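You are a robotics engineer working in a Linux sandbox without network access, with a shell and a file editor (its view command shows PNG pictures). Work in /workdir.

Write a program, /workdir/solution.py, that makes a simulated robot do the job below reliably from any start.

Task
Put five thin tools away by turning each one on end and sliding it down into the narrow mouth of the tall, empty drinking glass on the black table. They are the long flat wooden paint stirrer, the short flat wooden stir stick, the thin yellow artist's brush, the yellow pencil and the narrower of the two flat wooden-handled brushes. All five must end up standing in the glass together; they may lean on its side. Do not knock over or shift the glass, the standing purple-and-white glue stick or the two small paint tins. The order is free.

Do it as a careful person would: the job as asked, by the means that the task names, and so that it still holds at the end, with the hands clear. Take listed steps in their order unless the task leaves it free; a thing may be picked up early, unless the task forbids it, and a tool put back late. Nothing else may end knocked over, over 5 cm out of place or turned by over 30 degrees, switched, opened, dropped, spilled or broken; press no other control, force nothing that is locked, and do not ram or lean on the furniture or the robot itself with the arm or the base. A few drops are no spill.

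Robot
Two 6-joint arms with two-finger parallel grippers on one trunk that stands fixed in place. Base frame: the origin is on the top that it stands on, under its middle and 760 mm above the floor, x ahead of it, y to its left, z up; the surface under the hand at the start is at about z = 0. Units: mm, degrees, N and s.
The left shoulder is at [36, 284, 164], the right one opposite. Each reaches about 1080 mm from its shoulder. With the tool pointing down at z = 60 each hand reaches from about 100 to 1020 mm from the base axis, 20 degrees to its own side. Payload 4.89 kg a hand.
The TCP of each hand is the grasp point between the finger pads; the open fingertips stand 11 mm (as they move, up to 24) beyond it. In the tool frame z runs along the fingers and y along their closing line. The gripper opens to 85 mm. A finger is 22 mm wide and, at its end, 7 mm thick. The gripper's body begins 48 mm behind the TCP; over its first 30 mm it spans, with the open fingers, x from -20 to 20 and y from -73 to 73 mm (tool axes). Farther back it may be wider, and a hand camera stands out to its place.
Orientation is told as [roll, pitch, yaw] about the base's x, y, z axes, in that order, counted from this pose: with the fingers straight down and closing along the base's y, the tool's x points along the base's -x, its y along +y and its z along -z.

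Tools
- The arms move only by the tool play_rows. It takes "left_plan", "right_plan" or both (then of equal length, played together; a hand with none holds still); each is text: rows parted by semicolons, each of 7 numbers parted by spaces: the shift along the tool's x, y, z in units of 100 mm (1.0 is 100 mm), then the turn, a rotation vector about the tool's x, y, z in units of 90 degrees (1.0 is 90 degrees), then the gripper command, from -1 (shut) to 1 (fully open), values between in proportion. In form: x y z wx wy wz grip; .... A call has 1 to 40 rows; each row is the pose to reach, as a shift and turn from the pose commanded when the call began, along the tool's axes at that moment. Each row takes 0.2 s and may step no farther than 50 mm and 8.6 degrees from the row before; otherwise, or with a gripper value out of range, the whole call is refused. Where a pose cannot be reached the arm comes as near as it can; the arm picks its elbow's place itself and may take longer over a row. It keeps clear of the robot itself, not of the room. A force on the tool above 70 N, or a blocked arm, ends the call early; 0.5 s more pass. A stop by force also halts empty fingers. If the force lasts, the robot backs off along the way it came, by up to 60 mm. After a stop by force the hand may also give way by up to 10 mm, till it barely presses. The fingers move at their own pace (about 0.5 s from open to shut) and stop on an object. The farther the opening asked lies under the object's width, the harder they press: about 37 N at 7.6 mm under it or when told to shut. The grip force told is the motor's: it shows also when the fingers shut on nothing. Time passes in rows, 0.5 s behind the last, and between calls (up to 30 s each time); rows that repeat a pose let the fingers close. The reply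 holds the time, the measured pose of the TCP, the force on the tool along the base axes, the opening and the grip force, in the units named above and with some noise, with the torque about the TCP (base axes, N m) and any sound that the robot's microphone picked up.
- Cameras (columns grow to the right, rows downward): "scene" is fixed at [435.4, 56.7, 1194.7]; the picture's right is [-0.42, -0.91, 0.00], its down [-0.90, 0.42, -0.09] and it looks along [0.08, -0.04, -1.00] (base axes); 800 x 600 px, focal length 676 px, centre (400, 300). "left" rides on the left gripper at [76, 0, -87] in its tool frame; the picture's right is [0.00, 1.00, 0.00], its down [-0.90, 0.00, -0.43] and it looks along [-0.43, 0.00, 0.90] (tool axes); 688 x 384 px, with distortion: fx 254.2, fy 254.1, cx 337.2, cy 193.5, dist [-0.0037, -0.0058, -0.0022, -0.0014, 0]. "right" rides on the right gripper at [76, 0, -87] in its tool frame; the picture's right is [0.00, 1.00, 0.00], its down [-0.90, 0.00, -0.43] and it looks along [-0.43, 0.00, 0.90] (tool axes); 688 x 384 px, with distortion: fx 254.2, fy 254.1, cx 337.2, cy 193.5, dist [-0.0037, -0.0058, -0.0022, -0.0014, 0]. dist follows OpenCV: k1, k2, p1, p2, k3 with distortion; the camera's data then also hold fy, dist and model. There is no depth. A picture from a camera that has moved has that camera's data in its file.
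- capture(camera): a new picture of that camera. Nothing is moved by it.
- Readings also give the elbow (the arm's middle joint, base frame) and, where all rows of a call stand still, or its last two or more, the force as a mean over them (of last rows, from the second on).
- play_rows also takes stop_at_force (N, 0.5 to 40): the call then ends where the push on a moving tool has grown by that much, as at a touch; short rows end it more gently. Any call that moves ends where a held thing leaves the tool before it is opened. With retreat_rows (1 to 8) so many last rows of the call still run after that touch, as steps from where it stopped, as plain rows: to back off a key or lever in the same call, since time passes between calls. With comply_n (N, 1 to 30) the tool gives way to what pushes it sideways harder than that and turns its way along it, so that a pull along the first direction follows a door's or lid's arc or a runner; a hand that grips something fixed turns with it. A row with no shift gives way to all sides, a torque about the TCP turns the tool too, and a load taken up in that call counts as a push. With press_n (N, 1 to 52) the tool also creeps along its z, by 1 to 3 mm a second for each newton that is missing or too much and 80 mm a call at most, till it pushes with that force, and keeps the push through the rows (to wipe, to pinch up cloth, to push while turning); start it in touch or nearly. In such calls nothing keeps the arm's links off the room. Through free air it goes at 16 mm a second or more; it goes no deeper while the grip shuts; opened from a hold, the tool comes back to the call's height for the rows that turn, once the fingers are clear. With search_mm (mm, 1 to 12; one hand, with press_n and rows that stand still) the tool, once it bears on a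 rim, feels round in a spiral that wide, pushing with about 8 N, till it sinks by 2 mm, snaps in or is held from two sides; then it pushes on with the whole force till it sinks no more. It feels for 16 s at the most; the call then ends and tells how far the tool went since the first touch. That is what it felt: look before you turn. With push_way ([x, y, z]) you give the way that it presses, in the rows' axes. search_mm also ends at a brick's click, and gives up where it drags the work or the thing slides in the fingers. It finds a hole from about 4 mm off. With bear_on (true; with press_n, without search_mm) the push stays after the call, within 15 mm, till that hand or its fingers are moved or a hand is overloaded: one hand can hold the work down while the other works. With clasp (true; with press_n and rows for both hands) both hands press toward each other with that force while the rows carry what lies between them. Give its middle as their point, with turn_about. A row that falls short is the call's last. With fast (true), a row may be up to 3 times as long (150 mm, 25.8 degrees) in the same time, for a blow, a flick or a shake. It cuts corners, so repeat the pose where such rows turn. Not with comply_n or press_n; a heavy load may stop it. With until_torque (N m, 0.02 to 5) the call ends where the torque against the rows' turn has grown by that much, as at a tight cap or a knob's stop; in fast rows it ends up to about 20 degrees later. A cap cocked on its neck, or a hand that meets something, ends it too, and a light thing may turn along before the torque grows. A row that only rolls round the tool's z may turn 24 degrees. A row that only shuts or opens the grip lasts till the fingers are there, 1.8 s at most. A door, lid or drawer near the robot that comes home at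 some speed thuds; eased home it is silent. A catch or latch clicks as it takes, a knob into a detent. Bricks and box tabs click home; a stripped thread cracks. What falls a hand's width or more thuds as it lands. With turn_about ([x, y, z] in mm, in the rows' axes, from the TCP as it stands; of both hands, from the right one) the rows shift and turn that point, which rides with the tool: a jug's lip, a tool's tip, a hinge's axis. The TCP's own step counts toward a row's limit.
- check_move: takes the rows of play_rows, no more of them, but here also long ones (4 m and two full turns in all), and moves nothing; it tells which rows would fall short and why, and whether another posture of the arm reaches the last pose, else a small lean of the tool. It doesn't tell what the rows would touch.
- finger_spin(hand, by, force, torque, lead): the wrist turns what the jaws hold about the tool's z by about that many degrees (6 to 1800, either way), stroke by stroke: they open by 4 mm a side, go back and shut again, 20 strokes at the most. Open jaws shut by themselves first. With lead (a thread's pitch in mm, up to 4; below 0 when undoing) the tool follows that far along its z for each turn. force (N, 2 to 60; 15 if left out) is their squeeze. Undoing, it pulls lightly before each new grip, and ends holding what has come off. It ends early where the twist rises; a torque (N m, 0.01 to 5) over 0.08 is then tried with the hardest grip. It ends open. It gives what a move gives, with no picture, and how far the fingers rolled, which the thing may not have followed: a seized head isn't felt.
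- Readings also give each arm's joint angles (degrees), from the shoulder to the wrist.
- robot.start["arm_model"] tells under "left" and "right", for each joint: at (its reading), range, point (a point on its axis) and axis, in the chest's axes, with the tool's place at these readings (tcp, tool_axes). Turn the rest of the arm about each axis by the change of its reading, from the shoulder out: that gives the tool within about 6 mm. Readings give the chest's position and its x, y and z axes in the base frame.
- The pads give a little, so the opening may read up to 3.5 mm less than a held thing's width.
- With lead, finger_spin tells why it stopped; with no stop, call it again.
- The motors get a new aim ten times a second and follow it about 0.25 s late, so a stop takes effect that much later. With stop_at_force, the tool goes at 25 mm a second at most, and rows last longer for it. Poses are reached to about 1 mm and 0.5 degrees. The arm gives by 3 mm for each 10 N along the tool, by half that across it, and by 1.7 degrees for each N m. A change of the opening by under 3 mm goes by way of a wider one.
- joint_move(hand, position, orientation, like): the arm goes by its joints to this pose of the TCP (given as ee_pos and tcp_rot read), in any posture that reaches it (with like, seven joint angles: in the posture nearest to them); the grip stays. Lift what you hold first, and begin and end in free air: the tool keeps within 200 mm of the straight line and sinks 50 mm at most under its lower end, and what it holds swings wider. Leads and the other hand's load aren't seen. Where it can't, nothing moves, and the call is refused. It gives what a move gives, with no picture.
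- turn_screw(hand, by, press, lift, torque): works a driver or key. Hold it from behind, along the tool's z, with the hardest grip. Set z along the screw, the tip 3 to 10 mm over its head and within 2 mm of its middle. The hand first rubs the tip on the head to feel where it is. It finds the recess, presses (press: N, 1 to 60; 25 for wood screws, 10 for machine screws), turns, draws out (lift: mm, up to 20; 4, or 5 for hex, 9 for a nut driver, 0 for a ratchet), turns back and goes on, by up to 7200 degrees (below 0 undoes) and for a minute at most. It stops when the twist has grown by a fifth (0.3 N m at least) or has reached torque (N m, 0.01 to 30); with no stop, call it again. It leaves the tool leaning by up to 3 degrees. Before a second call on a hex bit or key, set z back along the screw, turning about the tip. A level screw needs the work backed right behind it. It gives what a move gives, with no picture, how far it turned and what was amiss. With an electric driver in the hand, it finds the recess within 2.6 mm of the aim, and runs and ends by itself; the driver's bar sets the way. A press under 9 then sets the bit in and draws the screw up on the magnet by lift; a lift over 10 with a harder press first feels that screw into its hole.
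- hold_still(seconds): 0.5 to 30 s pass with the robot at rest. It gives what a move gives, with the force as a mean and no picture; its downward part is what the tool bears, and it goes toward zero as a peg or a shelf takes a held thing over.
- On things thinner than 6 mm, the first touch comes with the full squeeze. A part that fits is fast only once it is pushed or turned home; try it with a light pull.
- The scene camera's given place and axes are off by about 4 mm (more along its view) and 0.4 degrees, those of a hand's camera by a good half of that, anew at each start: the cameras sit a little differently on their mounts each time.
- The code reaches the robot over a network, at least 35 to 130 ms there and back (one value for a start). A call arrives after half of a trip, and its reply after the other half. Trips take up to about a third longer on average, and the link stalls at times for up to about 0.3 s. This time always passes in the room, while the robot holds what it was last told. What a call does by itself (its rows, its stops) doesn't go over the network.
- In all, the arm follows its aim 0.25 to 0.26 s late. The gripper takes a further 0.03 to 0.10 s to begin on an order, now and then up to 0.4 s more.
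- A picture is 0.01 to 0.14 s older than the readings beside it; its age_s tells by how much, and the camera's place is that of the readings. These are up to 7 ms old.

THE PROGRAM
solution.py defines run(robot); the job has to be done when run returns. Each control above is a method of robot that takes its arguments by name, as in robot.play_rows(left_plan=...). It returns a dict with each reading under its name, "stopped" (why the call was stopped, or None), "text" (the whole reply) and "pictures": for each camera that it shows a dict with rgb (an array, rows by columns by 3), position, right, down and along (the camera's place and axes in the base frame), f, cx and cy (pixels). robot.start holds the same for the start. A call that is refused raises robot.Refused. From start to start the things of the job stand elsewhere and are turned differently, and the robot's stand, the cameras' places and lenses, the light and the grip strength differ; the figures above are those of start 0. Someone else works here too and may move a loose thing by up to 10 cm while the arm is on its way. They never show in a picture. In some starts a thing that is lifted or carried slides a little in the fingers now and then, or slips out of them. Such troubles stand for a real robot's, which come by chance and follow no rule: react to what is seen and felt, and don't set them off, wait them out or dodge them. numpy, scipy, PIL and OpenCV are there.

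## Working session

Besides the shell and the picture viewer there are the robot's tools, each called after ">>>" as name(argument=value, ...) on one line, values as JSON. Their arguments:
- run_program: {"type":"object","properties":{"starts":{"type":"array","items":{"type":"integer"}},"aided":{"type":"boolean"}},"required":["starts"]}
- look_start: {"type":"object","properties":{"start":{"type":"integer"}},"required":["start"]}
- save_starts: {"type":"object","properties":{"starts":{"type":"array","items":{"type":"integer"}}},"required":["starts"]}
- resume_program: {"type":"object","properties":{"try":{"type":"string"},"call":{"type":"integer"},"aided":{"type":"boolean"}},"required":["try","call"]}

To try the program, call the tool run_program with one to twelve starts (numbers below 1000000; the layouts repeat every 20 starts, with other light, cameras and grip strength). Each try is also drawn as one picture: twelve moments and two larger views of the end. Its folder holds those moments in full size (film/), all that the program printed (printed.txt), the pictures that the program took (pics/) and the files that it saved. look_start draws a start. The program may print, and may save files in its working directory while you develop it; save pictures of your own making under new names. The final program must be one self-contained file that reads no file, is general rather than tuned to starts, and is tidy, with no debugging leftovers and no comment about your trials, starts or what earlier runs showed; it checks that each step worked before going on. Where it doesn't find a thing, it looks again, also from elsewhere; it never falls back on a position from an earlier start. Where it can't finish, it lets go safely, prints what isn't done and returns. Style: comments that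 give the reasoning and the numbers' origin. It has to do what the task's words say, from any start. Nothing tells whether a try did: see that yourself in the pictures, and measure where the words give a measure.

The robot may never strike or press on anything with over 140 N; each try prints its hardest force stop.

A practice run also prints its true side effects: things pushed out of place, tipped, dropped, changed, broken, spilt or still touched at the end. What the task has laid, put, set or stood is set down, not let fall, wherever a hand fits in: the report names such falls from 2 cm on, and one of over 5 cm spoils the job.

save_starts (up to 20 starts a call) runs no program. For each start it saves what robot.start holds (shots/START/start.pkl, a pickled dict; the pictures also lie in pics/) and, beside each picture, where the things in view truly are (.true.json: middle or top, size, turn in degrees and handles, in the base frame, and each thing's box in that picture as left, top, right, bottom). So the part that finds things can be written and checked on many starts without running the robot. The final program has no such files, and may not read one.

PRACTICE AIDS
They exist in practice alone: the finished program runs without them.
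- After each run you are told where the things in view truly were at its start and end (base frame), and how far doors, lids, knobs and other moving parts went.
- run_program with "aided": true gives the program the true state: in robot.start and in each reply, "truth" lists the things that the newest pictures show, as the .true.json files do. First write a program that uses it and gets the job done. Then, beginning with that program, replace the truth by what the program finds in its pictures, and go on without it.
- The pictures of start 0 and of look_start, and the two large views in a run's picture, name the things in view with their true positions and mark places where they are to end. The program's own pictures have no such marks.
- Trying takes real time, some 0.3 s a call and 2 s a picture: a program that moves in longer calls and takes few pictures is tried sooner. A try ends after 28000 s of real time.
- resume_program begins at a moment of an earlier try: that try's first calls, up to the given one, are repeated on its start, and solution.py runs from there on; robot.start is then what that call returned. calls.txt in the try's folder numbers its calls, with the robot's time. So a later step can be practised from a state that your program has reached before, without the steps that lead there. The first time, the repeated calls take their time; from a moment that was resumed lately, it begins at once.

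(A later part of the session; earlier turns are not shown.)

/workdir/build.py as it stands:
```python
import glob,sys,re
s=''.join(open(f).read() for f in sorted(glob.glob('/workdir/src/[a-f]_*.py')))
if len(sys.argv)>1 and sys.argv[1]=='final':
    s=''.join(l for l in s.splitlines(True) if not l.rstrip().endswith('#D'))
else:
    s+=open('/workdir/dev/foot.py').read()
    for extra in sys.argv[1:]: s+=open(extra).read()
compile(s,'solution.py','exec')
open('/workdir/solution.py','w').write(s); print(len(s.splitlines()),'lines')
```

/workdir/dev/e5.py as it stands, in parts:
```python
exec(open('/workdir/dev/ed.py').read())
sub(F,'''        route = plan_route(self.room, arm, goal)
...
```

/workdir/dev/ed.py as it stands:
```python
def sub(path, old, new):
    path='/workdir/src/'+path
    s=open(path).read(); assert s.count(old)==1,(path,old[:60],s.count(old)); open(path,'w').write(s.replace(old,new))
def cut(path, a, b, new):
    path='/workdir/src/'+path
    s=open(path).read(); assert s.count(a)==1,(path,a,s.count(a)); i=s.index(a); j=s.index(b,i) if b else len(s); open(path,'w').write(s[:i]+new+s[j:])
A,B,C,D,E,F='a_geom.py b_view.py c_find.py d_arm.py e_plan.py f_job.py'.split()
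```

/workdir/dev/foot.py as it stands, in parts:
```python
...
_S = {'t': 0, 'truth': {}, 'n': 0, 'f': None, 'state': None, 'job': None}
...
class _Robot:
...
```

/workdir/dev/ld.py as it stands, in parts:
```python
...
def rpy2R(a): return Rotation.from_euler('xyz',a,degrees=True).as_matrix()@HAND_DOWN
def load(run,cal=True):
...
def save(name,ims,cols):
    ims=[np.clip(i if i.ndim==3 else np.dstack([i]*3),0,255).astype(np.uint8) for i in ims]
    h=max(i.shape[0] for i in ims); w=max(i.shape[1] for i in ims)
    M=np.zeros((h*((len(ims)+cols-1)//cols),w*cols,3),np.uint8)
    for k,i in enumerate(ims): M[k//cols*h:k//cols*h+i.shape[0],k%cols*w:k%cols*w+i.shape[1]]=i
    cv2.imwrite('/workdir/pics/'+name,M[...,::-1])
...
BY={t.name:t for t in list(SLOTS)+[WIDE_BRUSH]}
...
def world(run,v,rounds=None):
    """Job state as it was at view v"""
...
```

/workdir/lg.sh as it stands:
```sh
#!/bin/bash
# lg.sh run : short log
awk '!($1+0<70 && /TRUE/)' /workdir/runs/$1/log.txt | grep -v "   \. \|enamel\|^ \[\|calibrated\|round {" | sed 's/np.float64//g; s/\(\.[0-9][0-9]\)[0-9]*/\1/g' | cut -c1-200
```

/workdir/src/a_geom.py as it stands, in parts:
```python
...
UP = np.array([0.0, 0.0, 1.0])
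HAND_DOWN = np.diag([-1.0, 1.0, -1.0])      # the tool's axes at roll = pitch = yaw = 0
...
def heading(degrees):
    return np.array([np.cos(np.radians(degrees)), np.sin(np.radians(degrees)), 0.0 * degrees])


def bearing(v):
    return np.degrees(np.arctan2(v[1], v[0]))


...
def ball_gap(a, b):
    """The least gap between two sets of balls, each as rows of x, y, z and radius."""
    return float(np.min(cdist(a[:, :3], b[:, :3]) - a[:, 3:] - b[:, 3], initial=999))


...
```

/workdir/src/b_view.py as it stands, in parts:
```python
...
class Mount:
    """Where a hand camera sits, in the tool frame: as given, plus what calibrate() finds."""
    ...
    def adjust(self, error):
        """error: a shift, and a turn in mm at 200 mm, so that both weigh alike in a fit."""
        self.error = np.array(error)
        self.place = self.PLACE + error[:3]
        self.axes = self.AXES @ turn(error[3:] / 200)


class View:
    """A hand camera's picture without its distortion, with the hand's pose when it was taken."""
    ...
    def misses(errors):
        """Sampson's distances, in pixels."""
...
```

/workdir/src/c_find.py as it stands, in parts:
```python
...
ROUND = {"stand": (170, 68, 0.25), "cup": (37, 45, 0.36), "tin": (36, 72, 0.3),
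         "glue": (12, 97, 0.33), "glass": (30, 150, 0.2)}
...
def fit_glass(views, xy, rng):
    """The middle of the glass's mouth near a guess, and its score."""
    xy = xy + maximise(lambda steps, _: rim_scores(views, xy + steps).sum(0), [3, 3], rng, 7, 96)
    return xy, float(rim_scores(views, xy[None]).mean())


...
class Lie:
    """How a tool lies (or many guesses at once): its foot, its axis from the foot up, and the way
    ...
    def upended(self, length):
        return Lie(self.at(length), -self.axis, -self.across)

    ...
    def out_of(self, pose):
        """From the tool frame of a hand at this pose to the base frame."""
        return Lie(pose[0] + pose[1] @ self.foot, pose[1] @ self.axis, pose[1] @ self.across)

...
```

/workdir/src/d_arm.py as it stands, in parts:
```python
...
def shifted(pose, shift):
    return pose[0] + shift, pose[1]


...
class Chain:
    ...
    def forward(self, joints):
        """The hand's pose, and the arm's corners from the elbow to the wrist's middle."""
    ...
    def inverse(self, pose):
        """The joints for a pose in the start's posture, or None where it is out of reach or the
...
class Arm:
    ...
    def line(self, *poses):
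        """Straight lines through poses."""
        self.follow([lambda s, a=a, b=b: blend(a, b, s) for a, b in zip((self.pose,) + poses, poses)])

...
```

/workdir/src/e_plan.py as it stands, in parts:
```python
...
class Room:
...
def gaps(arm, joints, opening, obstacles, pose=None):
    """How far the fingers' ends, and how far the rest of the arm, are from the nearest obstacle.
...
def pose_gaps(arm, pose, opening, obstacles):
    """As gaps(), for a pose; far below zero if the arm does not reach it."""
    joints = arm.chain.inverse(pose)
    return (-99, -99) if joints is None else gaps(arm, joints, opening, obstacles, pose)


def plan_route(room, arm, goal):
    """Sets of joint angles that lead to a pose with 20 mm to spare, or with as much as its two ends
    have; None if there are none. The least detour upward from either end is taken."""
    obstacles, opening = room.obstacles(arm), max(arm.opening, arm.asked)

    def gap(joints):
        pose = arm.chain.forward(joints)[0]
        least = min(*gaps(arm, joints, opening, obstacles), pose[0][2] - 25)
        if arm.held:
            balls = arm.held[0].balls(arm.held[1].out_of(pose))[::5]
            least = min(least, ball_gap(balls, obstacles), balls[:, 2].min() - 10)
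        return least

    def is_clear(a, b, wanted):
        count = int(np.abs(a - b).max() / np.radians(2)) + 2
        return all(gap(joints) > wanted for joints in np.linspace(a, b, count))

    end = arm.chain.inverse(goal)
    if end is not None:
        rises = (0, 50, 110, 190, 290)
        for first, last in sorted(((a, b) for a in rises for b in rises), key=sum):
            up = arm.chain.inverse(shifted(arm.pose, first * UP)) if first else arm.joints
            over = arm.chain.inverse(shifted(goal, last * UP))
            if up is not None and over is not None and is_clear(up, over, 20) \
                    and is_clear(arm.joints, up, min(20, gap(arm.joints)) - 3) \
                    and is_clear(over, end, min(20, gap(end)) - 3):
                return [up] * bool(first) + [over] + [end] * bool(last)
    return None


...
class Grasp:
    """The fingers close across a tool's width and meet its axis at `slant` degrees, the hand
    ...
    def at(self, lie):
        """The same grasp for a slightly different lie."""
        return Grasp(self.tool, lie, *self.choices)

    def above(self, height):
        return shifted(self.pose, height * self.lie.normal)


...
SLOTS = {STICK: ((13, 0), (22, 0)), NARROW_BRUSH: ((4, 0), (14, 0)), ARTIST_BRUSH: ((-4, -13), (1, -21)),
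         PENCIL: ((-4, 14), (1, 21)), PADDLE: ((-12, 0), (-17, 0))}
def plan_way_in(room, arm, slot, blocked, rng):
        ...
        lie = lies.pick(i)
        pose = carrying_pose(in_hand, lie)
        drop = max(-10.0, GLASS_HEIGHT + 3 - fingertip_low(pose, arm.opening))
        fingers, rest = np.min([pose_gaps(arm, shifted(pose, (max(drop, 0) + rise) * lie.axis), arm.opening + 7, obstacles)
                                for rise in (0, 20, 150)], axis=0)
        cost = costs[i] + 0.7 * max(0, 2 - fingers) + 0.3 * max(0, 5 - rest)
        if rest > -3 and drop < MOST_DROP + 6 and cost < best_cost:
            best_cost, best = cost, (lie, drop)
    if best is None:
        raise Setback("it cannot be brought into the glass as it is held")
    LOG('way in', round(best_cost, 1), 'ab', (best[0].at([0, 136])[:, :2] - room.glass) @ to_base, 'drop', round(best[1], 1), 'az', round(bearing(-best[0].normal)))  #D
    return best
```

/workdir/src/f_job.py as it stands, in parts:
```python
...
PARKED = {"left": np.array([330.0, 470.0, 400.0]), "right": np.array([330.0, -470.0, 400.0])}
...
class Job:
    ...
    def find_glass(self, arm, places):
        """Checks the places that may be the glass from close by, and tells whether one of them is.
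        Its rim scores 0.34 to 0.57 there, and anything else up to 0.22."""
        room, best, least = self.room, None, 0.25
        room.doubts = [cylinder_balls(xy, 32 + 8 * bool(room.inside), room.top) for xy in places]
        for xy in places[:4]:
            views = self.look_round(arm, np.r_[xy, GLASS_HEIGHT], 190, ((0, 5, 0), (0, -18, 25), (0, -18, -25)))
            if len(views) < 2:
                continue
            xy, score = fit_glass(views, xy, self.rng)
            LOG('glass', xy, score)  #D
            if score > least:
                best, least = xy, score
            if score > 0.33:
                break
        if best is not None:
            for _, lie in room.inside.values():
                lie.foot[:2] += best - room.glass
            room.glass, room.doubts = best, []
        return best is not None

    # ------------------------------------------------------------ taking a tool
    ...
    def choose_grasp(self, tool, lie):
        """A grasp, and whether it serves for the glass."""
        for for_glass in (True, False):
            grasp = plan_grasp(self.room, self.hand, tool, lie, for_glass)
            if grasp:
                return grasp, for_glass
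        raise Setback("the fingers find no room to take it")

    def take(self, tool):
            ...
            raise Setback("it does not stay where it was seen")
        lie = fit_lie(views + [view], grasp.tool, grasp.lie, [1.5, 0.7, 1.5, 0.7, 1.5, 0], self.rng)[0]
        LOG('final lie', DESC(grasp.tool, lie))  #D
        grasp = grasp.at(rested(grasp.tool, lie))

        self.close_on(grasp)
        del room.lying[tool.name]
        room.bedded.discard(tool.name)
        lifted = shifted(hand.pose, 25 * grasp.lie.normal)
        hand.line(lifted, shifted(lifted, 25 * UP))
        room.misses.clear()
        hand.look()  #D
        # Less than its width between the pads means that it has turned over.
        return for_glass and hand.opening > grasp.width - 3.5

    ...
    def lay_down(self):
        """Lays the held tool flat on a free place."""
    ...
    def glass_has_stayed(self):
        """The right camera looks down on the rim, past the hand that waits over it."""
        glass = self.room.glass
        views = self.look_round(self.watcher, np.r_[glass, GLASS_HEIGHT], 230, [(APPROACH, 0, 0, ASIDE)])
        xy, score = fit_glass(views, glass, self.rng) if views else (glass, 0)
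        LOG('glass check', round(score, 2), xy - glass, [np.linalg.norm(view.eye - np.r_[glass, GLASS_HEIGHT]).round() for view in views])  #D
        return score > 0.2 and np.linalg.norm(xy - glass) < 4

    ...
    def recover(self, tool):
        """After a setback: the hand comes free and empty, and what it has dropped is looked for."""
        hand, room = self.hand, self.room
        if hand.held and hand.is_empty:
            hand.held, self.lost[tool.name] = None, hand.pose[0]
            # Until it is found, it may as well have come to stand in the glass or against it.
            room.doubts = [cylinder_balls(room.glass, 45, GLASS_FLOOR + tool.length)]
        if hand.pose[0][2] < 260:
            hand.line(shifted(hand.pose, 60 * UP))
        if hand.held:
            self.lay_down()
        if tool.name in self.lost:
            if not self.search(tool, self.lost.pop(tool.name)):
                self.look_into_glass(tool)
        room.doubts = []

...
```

```bash
cd /workdir; cat > dev/t6.py <<'EOF'
exec(open('/workdir/dev/ld.py').read())
rng=np.random.default_rng(0); R=[]
for run in sorted(glob.glob('/workdir/runs/012_*')):
    for f in sorted(glob.glob(run+'/[0-9]*has_stayed.pkl')):
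        r=pickle.load(open(f,'rb')); h,c=list(r['pictures'].items())[0]; s=r['state']; m=Mount(); m.adjust(r['know']['mounts'][h=='right'])
        v=View(c,(np.array(s[h+'_ee_pos']),rpy2R(s[h+'_tcp_rot'])),s[h+'_opening'],m); g=r['know']['glass']
        for i in range(20):
            d=rng.uniform(10,100); g2=g+heading(rng.uniform(0,360))[:2]*d
            xy,sc=fit_glass([v],g2,rng); R.append((d,sc,np.linalg.norm(xy-g2)))
R=np.array(R)
for th in (.2,.25,.28,.3): print(th,[(int(((R[:,1]>th)&(R[:,2]<sh)).sum())) for sh in (5,6,7)],len(R))
print(R[(R[:,1]>.28)&(R[:,2]<6)])
EOF
python3 dev/t6.py;  ./lg.sh 012_start14 | awk '/===== pencil/{p=1} /===== paint/{p=0} p' | grep -v "final lie\|standing\|glass after\|last look\|glass check" | cut -c1-170;  ./lg.sh 012_start13 | awk '/===== pencil/{p=1} /===== paint/{p=0} p' | grep -v "final lie\|standing\|glass after\|last look\|glass check" | cut -c1-170
```

```text
0.2 [37, 44, 53] 600
0.25 [11, 13, 16] 600
0.28 [5, 5, 7] 600
0.3 [4, 4, 6] 600
[[17.52  0.32  2.45]
 [13.32  0.33  2.21]
 [47.39  0.32  4.48]
 [13.95  0.33  3.4 ]
 [12.65  0.29  3.11]]
 450.3 ===== pencil
 463.8 close pencil 0.63 roll 0 mid [601.  266.7   5.5] yaw -31.0 tilt 0.9  || true [602.0, 266.0, 4.0] -31.0 0
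 463.8 grasp True True (False, 76, np.int64(158), 3.5, 6, False) 3.4 roll 0 cover 14.5 drop 2.3 ((92.53), (22.46))
 469.0       TRUE pencil [539.0, 281.0, 4.0] -35.0 0 [0.0, 8.0]
 469.0       TRUE pencil [535.0, 282.0, 4.0] -35.0 0 [0.0, 8.0]
 470.3       TRUE pencil [518.0, 287.0, 4.0] -35.0 0 [0.0, 8.0]
 475.2 close pencil 0.03 roll 0 mid [603.9 269.   -1.2] yaw -31.2 tilt -1.5  || true [518.0, 287.0, 4.0] -35.0 0
 488.7 spot pencil 0.57 False mid [518.2 287.4   7.1] yaw -35.0 tilt -0.2  || true [518.0, 287.0, 4.0] -35.0 0
 498.4 close pencil 0.51 roll 0 mid [517.2 287.    5.4] yaw -35.2 tilt 0.8  || true [518.0, 287.0, 4.0] -35.0 0
 498.4 grasp True True (False, 76, np.int64(158), 3.5, 6, False) 3.4 roll 0 cover 14.5 drop 2.3 ((58.74), (18.81))
 511.3 down [ 0.54 -1.01 -0.55] [ 0.2 -0.3  1.1]
 512.7       TRUE pencil [517.0, 285.0, 5.0] -34.0 10 [-1.0, 10.0]
 512.7 shut 7.0 7.8 [ 0.1 -1.6  2.3]
 513.8       TRUE pencil [516.0, 287.0, 55.0] -34.0 12 [49.0, 61.0]
 513.8 way in 0.0 ab [[-4.   14.  ]
 513.8 SETBACK the left arm has no clear way
 517.2       TRUE wooden paint paddle [449.0, 227.0, 87.0] -89.0 20 [41.0, 132.0]
 517.2       TRUE pencil [516.0, 285.0, 115.0] -34.0 12 [109.0, 121.0]
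 517.2 lay down mid [292.   42.    3.9] yaw -95.4 tilt -0.0  || true [516.0, 285.0, 115.0] -34.0 12
 523.0       TRUE wooden paint paddle [444.0, 207.0, 74.0] -84.0 0 [72.0, 76.0]
 523.0       TRUE pencil [290.0, 43.0, 48.0] -95.0 17 [42.0, 54.0]
 525.0       TRUE pencil [291.0, 43.0, 18.0] -95.0 17 [11.0, 24.0]
 527.6       TRUE pencil [292.0, 42.0, 6.0] -95.0 17 [-1.0, 13.0]
 527.6 laid True [ 0.21 -0.14  0.9 ] [0.  0.3 1.1]
 529.9       TRUE pencil [294.0, 42.0, 6.0] -95.0 9 [0.0, 11.0]
 531.0 ===== pencil
 544.0 close pencil 0.58 roll 0 mid [293.5  42.9   5.6] yaw -95.4 tilt -0.4  || true [294.0, 42.0, 6.0] -95.0 9
 544.0 grasp True False (False, 76, (164.0), 3.5, 6, False) 3.4 roll 0 cover 14.5 drop 0.0 ((115.80), (22.46))
 552.7 down [-0.07  1.01  1.05] [-0.7 -0.2  0.3]
 558.6 shut 7.5 7.76 [-0.2 -1.1  0.1]
 559.8       TRUE pencil [292.0, 41.0, 56.0] -95.0 13 [50.0, 62.0]
 559.8 way in 0.0 ab [[-4.   14.  ]
 567.4       TRUE pencil [580.0, 141.0, 315.0] -137.0 88 [229.0, 401.0]
 579.0 in hand 0.55 [0.5, 0.57] [ 0.3  -0.35  1.32  0.3  -0.39  2.67] mid [580.  140.6 317.3] yaw 30.2 tilt 86.3  || true [580.0, 141.0, 315.0] -137.0 88
 579.0 way in 0.0 ab [[-4.   14.  ]
 580.3       TRUE pencil [580.0, 140.0, 303.0] -144.0 88 [217.0, 389.0]
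 588.7       TRUE pencil [569.0, 136.0, 108.0] -144.0 88 [22.0, 194.0]
 591.1       TRUE pencil [568.0, 134.0, 100.0] -145.0 88 [14.0, 186.0]
 591.1 inserted [ 0.64 -0.28  2.12] [ 1.  -0.3  0. ] mid [568.3 134.  102. ] yaw 24.0 tilt 86.6  || true [568.0, 134.0, 100.0] -145.0 88
 592.5       TRUE pencil [570.0, 136.0, 100.0] -144.0 87 [14.0, 186.0]
 601.6 newcomer pencil 0.54 False mid [568.1 137.1  97.8] yaw 43.3 tilt 85.6  || true [570.0, 136.0, 100.0] -144.0 87
 368.4 ===== pencil
 389.0 close pencil 0.59 roll 0 mid [820.8 230.6   4.7] yaw -61.9 tilt -0.4  || true [822.0, 230.0, 4.0] -62.0 0
 389.0 grasp True False (False, 76, (164.0), 3.5, 6, False) 3.4 roll 0 cover 14.5 drop 0.0 ((85.87), (22.46))
 401.5 down [-0.96 -0.49 -0.35] [-0.5  0.3 -0.4]
 402.9 shut 7.6 7.76 [-0.9  0.4  0. ]
 404.1       TRUE pencil [822.0, 231.0, 54.0] -62.0 0 [50.0, 58.0]
 404.1 way in 0.0 ab [[-4.   14.  ]
 406.4       TRUE pencil [818.0, 250.0, 4.0] -64.0 9 [-1.0, 8.0]
 406.4 SETBACK it slipped out of the fingers
 423.5 spot pencil 0.62 False mid [817.9 249.7   5.4] yaw -64.0 tilt 1.5  || true [818.0, 250.0, 4.0] -64.0 9
 423.5 ===== pencil
 440.2 close pencil 0.59 roll 0 mid [817.6 251.1   4. ] yaw -63.8 tilt -0.5  || true [818.0, 250.0, 4.0] -64.0 9
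 440.2 grasp True False (False, 76, (164.0), 3.5, 6, False) 3.4 roll 0 cover 14.5 drop 0.0 ((67.60), (22.46))
 442.6       TRUE pencil [753.0, 237.0, 4.0] -80.0 36 [-2.0, 9.0]
 450.4 close pencil 0.05 roll 0 mid [777.2 339.1   6.3] yaw -62.5 tilt 5.1  || true [753.0, 237.0, 4.0] -80.0 36
 467.3 spot pencil 0.62 False mid [753.3 237.6   8.6] yaw -80.2 tilt 1.5  || true [753.0, 237.0, 4.0] -80.0 36
 483.4 close pencil 0.58 roll 0 mid [752.7 238.3   6.2] yaw -80.2 tilt 0.9  || true [753.0, 237.0, 4.0] -80.0 36
 483.4 grasp True False (False, 76, (164.0), 3.5, 6, False) 3.4 roll 0 cover 14.5 drop 0.0 ((43.69), (22.46))
 495.4 down [ 0.33 -0.36 -0.55] [-0.6  0.7  1.1]
 496.8 shut 7.6 7.76 [0.2 0.8 0.5]
 498.0       TRUE pencil [751.0, 235.0, 57.0] -81.0 28 [51.0, 62.0]
 498.0 way in 0.0 ab [[-4.   14.  ]
 506.6       TRUE pencil [638.0, 99.0, 312.0] -159.0 89 [226.0, 398.0]
 518.3 in hand 0.56 [0.59, 0.48] [-0.1   0.99  0.12 -0.1   0.   -0.13] mid [637.3  99.6 313.6] yaw 16.3 tilt 86.6  || true [638.0, 99.0, 312.0] -159.0 89
 518.3 way in 0.0 ab [[-4.   14.  ]
 519.7       TRUE pencil [634.0, 98.0, 304.0] -149.0 90 [218.0, 390.0]
 532.0       TRUE pencil [623.0, 94.0, 110.0] -149.0 90 [24.0, 196.0]
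 534.3       TRUE pencil [622.0, 93.0, 100.0] -150.0 90 [14.0, 186.0]
 534.3 inserted [-0.15  0.25  2.23] [0.  1.  0.7] mid [622.2  93.8 102. ] yaw 24.9 tilt 86.1  || true [622.0, 93.0, 100.0] -150.0 90
 535.5       TRUE pencil [629.0, 88.0, 99.0] 166.0 84 [14.0, 185.0]
 544.7 newcomer pencil 0.54 False mid [628.3  89.5  98.5] yaw -16.7 tilt 81.9  || true [629.0, 88.0, 99.0] 166.0 84
```

```bash
cd /workdir; cat > dev/e6.py <<'EOF'
exec(open('/workdir/dev/ed.py').read())
cut(E,'''def plan_route(room, arm, goal):''','''    def is_clear(a, b, wanted):''','''def travel_gap(arm, joints, obstacles):
    """The least gap of an arm and of what it holds, which both keep some way above the table."""
    if joints is None:
        return -99
    pose = arm.chain.forward(joints)[0]
    least = min(*gaps(arm, joints, max(arm.opening, arm.asked), obstacles), pose[0][2] - 25)
    if arm.held:
        balls = arm.held[0].balls(arm.held[1].out_of(pose))[::5]
        least = min(least, ball_gap(balls, obstacles), balls[:, 2].min() - 10)
    return least


def plan_way_out(room, arm):
    """The least level shift after which the way up is free: a tool may have lain under another."""
    obstacles = room.obstacles(arm)
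    wanted = min(20, travel_gap(arm, arm.joints, obstacles)) - 2
    for shift in [0 * UP] + [away * heading(way) for away in range(20, 200, 20) for way in range(0, 360, 30)]:
        steps = np.vstack([shift + np.linspace(0, 150 * UP, 13), np.linspace(0, shift, 9)])
        if all(travel_gap(arm, arm.chain.inverse(shifted(arm.pose, step)), obstacles) > wanted for step in steps):
            return shift
    return 0 * UP


def plan_route(room, arm, goal):
    """Sets of joint angles that lead to a pose with 20 mm to spare, or with as much as its two ends
    have; None if there are none. The least detour upward from either end is taken."""
    obstacles = room.obstacles(arm)

    def gap(joints):
        return travel_gap(arm, joints, obstacles)

''')
sub(F,'''        lifted = shifted(hand.pose, 25 * grasp.lie.normal)
        hand.line(lifted, shifted(lifted, 25 * UP))
        room.misses.clear()
''','''        hand.line(shifted(hand.pose, 25 * grasp.lie.normal))
        room.misses.clear()
        drawn_out = shifted(hand.pose, plan_way_out(room, hand))
        LOG('way out', drawn_out[0] - hand.pose[0])  #D
        hand.line(drawn_out, shifted(drawn_out, 25 * UP))
''')
sub(F,'''        if hand.pose[0][2] < 260:
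            hand.line(shifted(hand.pose, 60 * UP))
        if hand.held:
            self.lay_down()
''','''        if hand.held:
            self.lay_down()
        elif hand.pose[0][2] < 260:
            hand.line(shifted(hand.pose, 60 * UP))
''')
sub(F,'''        """The right camera looks down on the rim, past the hand that waits over it."""''','''        """The right camera looks down on the rim, past the hand that waits over it. One such view
        scores 0.31 and more, and places the glass within 5 mm."""''')
sub(F,'''score > 0.2 and np.linalg.norm(xy - glass) < 4''','''score > 0.28 and np.linalg.norm(xy - glass) < 6''')
sub(F,'''        if best is not None:
            for _, lie in room.inside.values():
                lie.foot[:2] += best - room.glass
            room.glass, room.doubts = best, []
        return best is not None
''','''        if best is None:
            return False
        room.doubts = []
        if room.glass is None or np.linalg.norm(best - room.glass) > 5:
            for _, lie in room.inside.values():
                lie.foot[:2] += best - room.glass
            room.glass = best
        return True
''')
EOF
python3 dev/e6.py; cat > dev/t7.py <<'EOF'
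exec(open('/workdir/dev/ld.py').read())
import os,collections
LOG=lambda *a:None
class T: pass
def cases(n,seed=1):
    rng=np.random.default_rng(seed)
    runs=[r for r in sorted(glob.glob('/workdir/runs/00[67]_start*')+glob.glob('/workdir/runs/012_*')) if glob.glob(r+'/[0-9]*_measure_hold.pkl')]
    while n:
        run=runs[rng.integers(len(runs))]; fs=sorted(glob.glob(run+'/[0-9]*_measure_hold.pkl'))[::2]
        v=T(); v.tag=fs[rng.integers(len(fs))].split('/')[-1][:-4]
        job=world(run,v); room=job.room; tool=BY[job.hand.held[0].name]; job.hand.held=None
        job.watcher.pose=(PARKED['right'],HAND_DOWN); job.watcher.joints=job.watcher.chain.inverse(job.watcher.pose)
        job.hand.pose=(PARKED['left'],HAND_DOWN); job.hand.joints=job.hand.chain.inverse(job.hand.pose); job.hand.opening=85
        ob=room.obstacles(job.hand)
        for _ in range(200):
            mid=np.r_[room.glass+rng.normal(0,90,2),tool.thickness/2]; a=heading(rng.uniform(0,360))
            lie=Lie(mid-a*tool.length/2,a)
            solid=[(xy,ROUND[k][0]) for k in ('stand','cup','tin','glue') for xy in room.round[k]]+[(room.glass,28)]
            P=lie.at(np.linspace(0,tool.length,40))[:,:2]
            if all(np.linalg.norm(P-xy,axis=1).min()>r+tool.outline[:,1].max() for xy,r in solid) and ball_gap(tool.balls(lie),ob)>0: break
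        room.lying[tool.name]=tool,lie; n-=1
        yield run,job,tool,lie
if __name__=='__main__':
    C=collections.Counter(); t0=time.time()
    for i,(run,job,tool,lie) in enumerate(cases(int(sys.argv[1]))):
        try: g,fg=job.choose_grasp(tool,lie); r='glass' if fg else 'relay'
        except Setback: r='none'; print(i,run[-2:],tool.name,(lie.at(tool.length/2)[:2]-job.room.glass).round(),round(bearing(lie.axis)),job.room.glass.round(),flush=True)
        C[tool.name,r]+=1
    print(sorted(C.items()),time.time()-t0)
EOF
timeout 550 python3 dev/t7.py 150
```

```text
5 16 stir stick [ -6. -85.] -177 [585. 113.]
11 t5 stir stick [-23.  95.] 38 [563. 265.]
32 t8 narrow brush [ -7. -58.] 25 [562. 231.]
38 15 artist's brush [-66.  -5.] 137 [582.  56.]
74 15 paint stirrer [ 142. -110.] -40 [582.  56.]
76 14 stir stick [-60. -18.] -88 [559. 118.]
83 11 paint stirrer [ 123. -117.] -24 [580. 120.]
93 t1 narrow brush [-90.  82.] 160 [584.  87.]
95 12 pencil [ -35. -103.] -153 [597. 106.]
99 17 pencil [ 154. -111.] -39 [581.  70.]
102 t4 pencil [-23. -58.] 150 [581. 120.]
105 t9 narrow brush [ 8. 77.] 8 [617. 234.]
[(("artist's brush", 'glass'), 12), (("artist's brush", 'none'), 1), (("artist's brush", 'relay'), 15), (('narrow brush', 'glass'), 19), (('narrow brush', 'none'), 3), (('narrow brush', 'relay'), 11), (('paint stirrer', 'glass'), 35), (('paint stirrer', 'none'), 2), (('paint stirrer', 'relay'), 5), (('pencil', 'glass'), 15), (('pencil', 'none'), 3), (('pencil', 'relay'), 4), (('stir stick', 'glass'), 10), (('stir stick', 'none'), 3), (('stir stick', 'relay'), 12)] 76.14767026901245
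```

```bash
cd /workdir; cat > dev/t8.py <<'EOF'
src=open('/workdir/dev/t7.py').read().split("if __name__")[0]; exec(src)
bad=[5,11,32,38,74,76,83,93,95,99,102,105]
ims=[]
for i,(run,job,tool,lie) in enumerate(cases(106)):
    if i not in bad: continue
    ob=job.room.obstacles(job.hand,but=tool.name); R=[]
    for up,(t,l) in enumerate(((tool,lie),(tool.upended,lie.upended(tool.length)))):
        for sl,st,fl in product((90,76,69,60,50,42),np.arange(t.solid[0]+10,t.solid[1]+8,6),(False,True)):
            if tool.thickness<5 and sl>70: continue
            g=Grasp(t,l,False,sl,st,6,2,fl)
            if g.cover<=min(6,1.5*tool.thickness): continue
            fr=np.min([pose_gaps(job.hand,g.above(h),g.opening,ob) for h in (0,15,40)],0)
            R.append((min(fr[0]+.5,fr[1]),fr,up,sl,st,fl))
    R.sort(key=lambda r:-r[0]); print(i,tool.name,R[0][1:],R[3][1:])
    im=np.zeros((300,300,3),np.uint8); c=lie.at(tool.length/2)[:2]
    P=lambda p:(int(150-(p[1]-c[1])*.6),int(150-(p[0]-c[0])*.6))
    for b in ob[np.argsort(ob[:,2])]: cv2.circle(im,P(b),max(1,int(b[3]*.6)),(min(255,60+int(b[2])),)*3,-1)
    for b in tool.balls(lie): cv2.circle(im,P(b),1,(255,0,0),-1)
    cv2.putText(im,str(i),(5,20),0,.6,(0,255,0)); ims.append(im)
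save('t.png',ims,4)
EOF
python3 dev/t8.py 2>&1 | sed 's/np.float64//g; s/np.int64//g'
```

```text
5 stir stick (array([11.79, -4.64]), 0, 42, (142), False) (array([-1.63, -8.  ]), 0, 69, (16), True)
11 stir stick (array([-7.68, -4.28]), 0, 69, (142), False) (array([-8.  , -6.43]), 0, 69, (136), True)
32 narrow brush (array([-1.35,  4.13]), 0, 42, (158), False) (array([-2., -2.]), 1, 42, (176.0), False)
38 artist's brush (array([-2., -2.]), 0, 90, (132), True) (array([-2., -2.]), 0, 76, (102), True)
74 paint stirrer (array([22.94, -8.  ]), 0, 69, (20), True) (array([20.6, -8. ]), 0, 69, (38), True)
76 stir stick (array([ 7.48, -5.02]), 1, 69, (136.0), False) (array([16.94, -5.87]), 1, 69, (16.0), False)
83 paint stirrer (array([ 5.38, -8.  ]), 0, 69, (20), False) (array([-1.64, -8.  ]), 0, 69, (38), False)
93 narrow brush (array([12.82, -2.  ]), 0, 76, (44), True) (array([ 7.89, -3.78]), 0, 76, (38), True)
95 pencil (array([29.88, -4.37]), 1, 76, (100.0), False) (array([28.45, -5.71]), 1, 76, (94.0), True)
99 pencil (array([30.47, -4.78]), 1, 76, (154.0), False) (array([35.15, -6.5 ]), 1, 90, (172.0), False)
102 pencil (array([-2., -2.]), 0, 90, (160), True) (array([-2., -2.]), 0, 76, (154), True)
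105 narrow brush (array([ 7.48, -3.47]), 0, 60, (110), False) (array([ 1.31, -4.52]), 1, 76, (164.0), True)
```

View /workdir/pics/t.png

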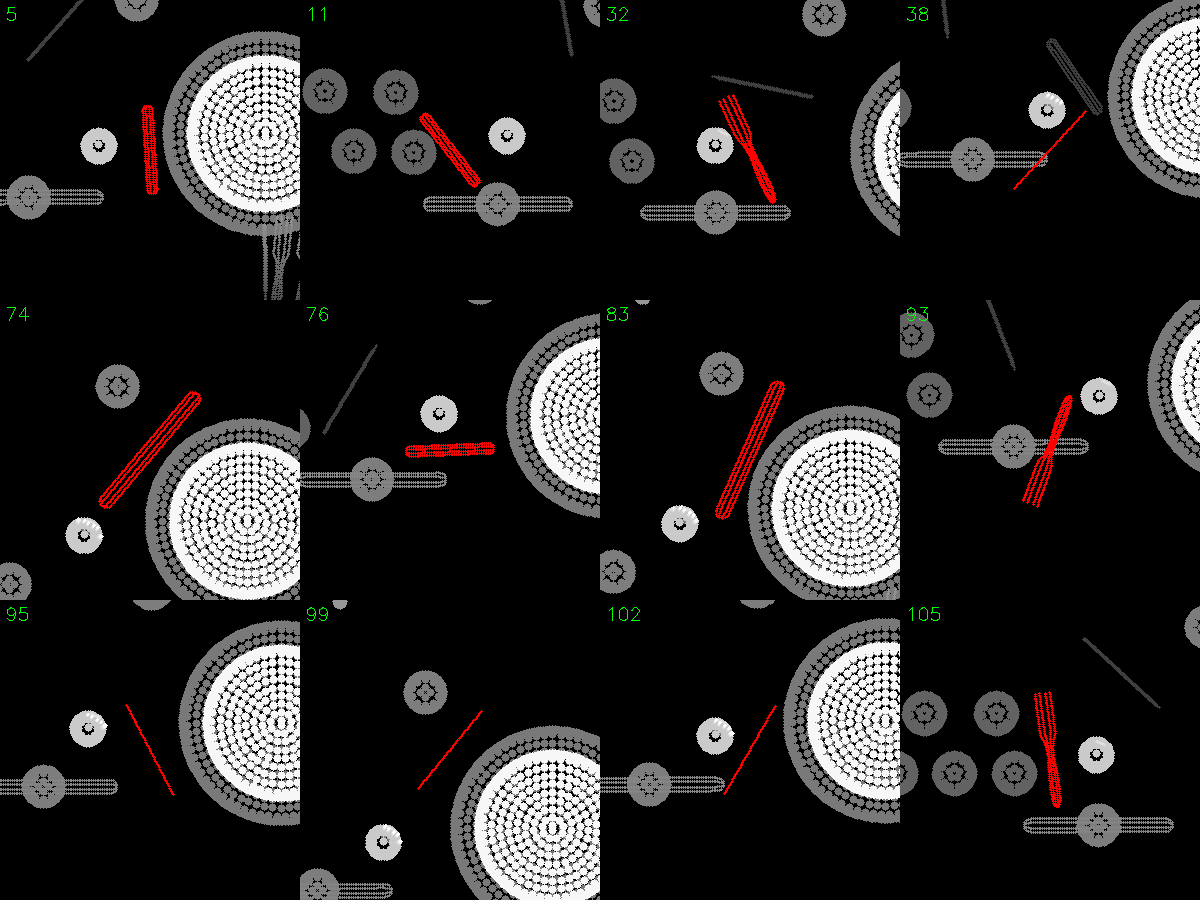

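```bash
cd /workdir; cat > dev/x2.py <<'EOF'

# fault injection: the gripper is opened on purpose while carrying
_pr = _Robot.play_rows
_F = {'done': set(), 'plan': None}
def _faulty(s, **k):
    j = _S['job']
    if _F['plan'] is None:
        r = np.random.default_rng(int(abs(sum(s.start['left_ee_pos']) * 10)) + FSEED)
        _F['plan'] = {t.name: (r.choice(['hover', 'hover', 'hover', 'entry']), r.uniform(0.35, 1.0)) for t in SLOTS if r.uniform() < 0.7}
        LOG('FAULTS', _F['plan'])
    if 'left_plan' in k and j.hand.held and j.hand.held[0].name in _F['plan'] and j.hand.held[0].name not in _F['done']:
        phase, share = _F['plan'][j.hand.held[0].name]
        fr = sys._getframe(1); names = []
        while fr: names.append(fr.f_code.co_name); fr = fr.f_back
        if (phase == 'hover' and 'hover' in names) or (phase == 'entry' and 'stand_in_glass' in names and 'hover' not in names):
            _F['done'].add(j.hand.held[0].name)
            rows = k['left_plan'].split(';')
            _pr(s, left_plan=';'.join(rows[:max(1, int(share * len(rows)))]))
            LOG('INJECT', j.hand.held[0].name, phase, share)
            _pr(s, left_plan='0 0 0 0 0 0 0.3; 0 0 0 0 0 0 0.3; 0 0 0 0 0 0 0.3; 0 0 0 0 0 0 0.3')
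            return _pr(s, left_plan='0 0 0 0 0 0 -1; 0 0 0 0 0 0 -1; 0 0 0 0 0 0 -1; 0 0 0 0 0 0 -1')
    return _pr(s, **k)
_Robot.play_rows = _faulty
FSEED = 0
EOF
python3 build.py dev/x2.py
```

```text
1754 lines
```

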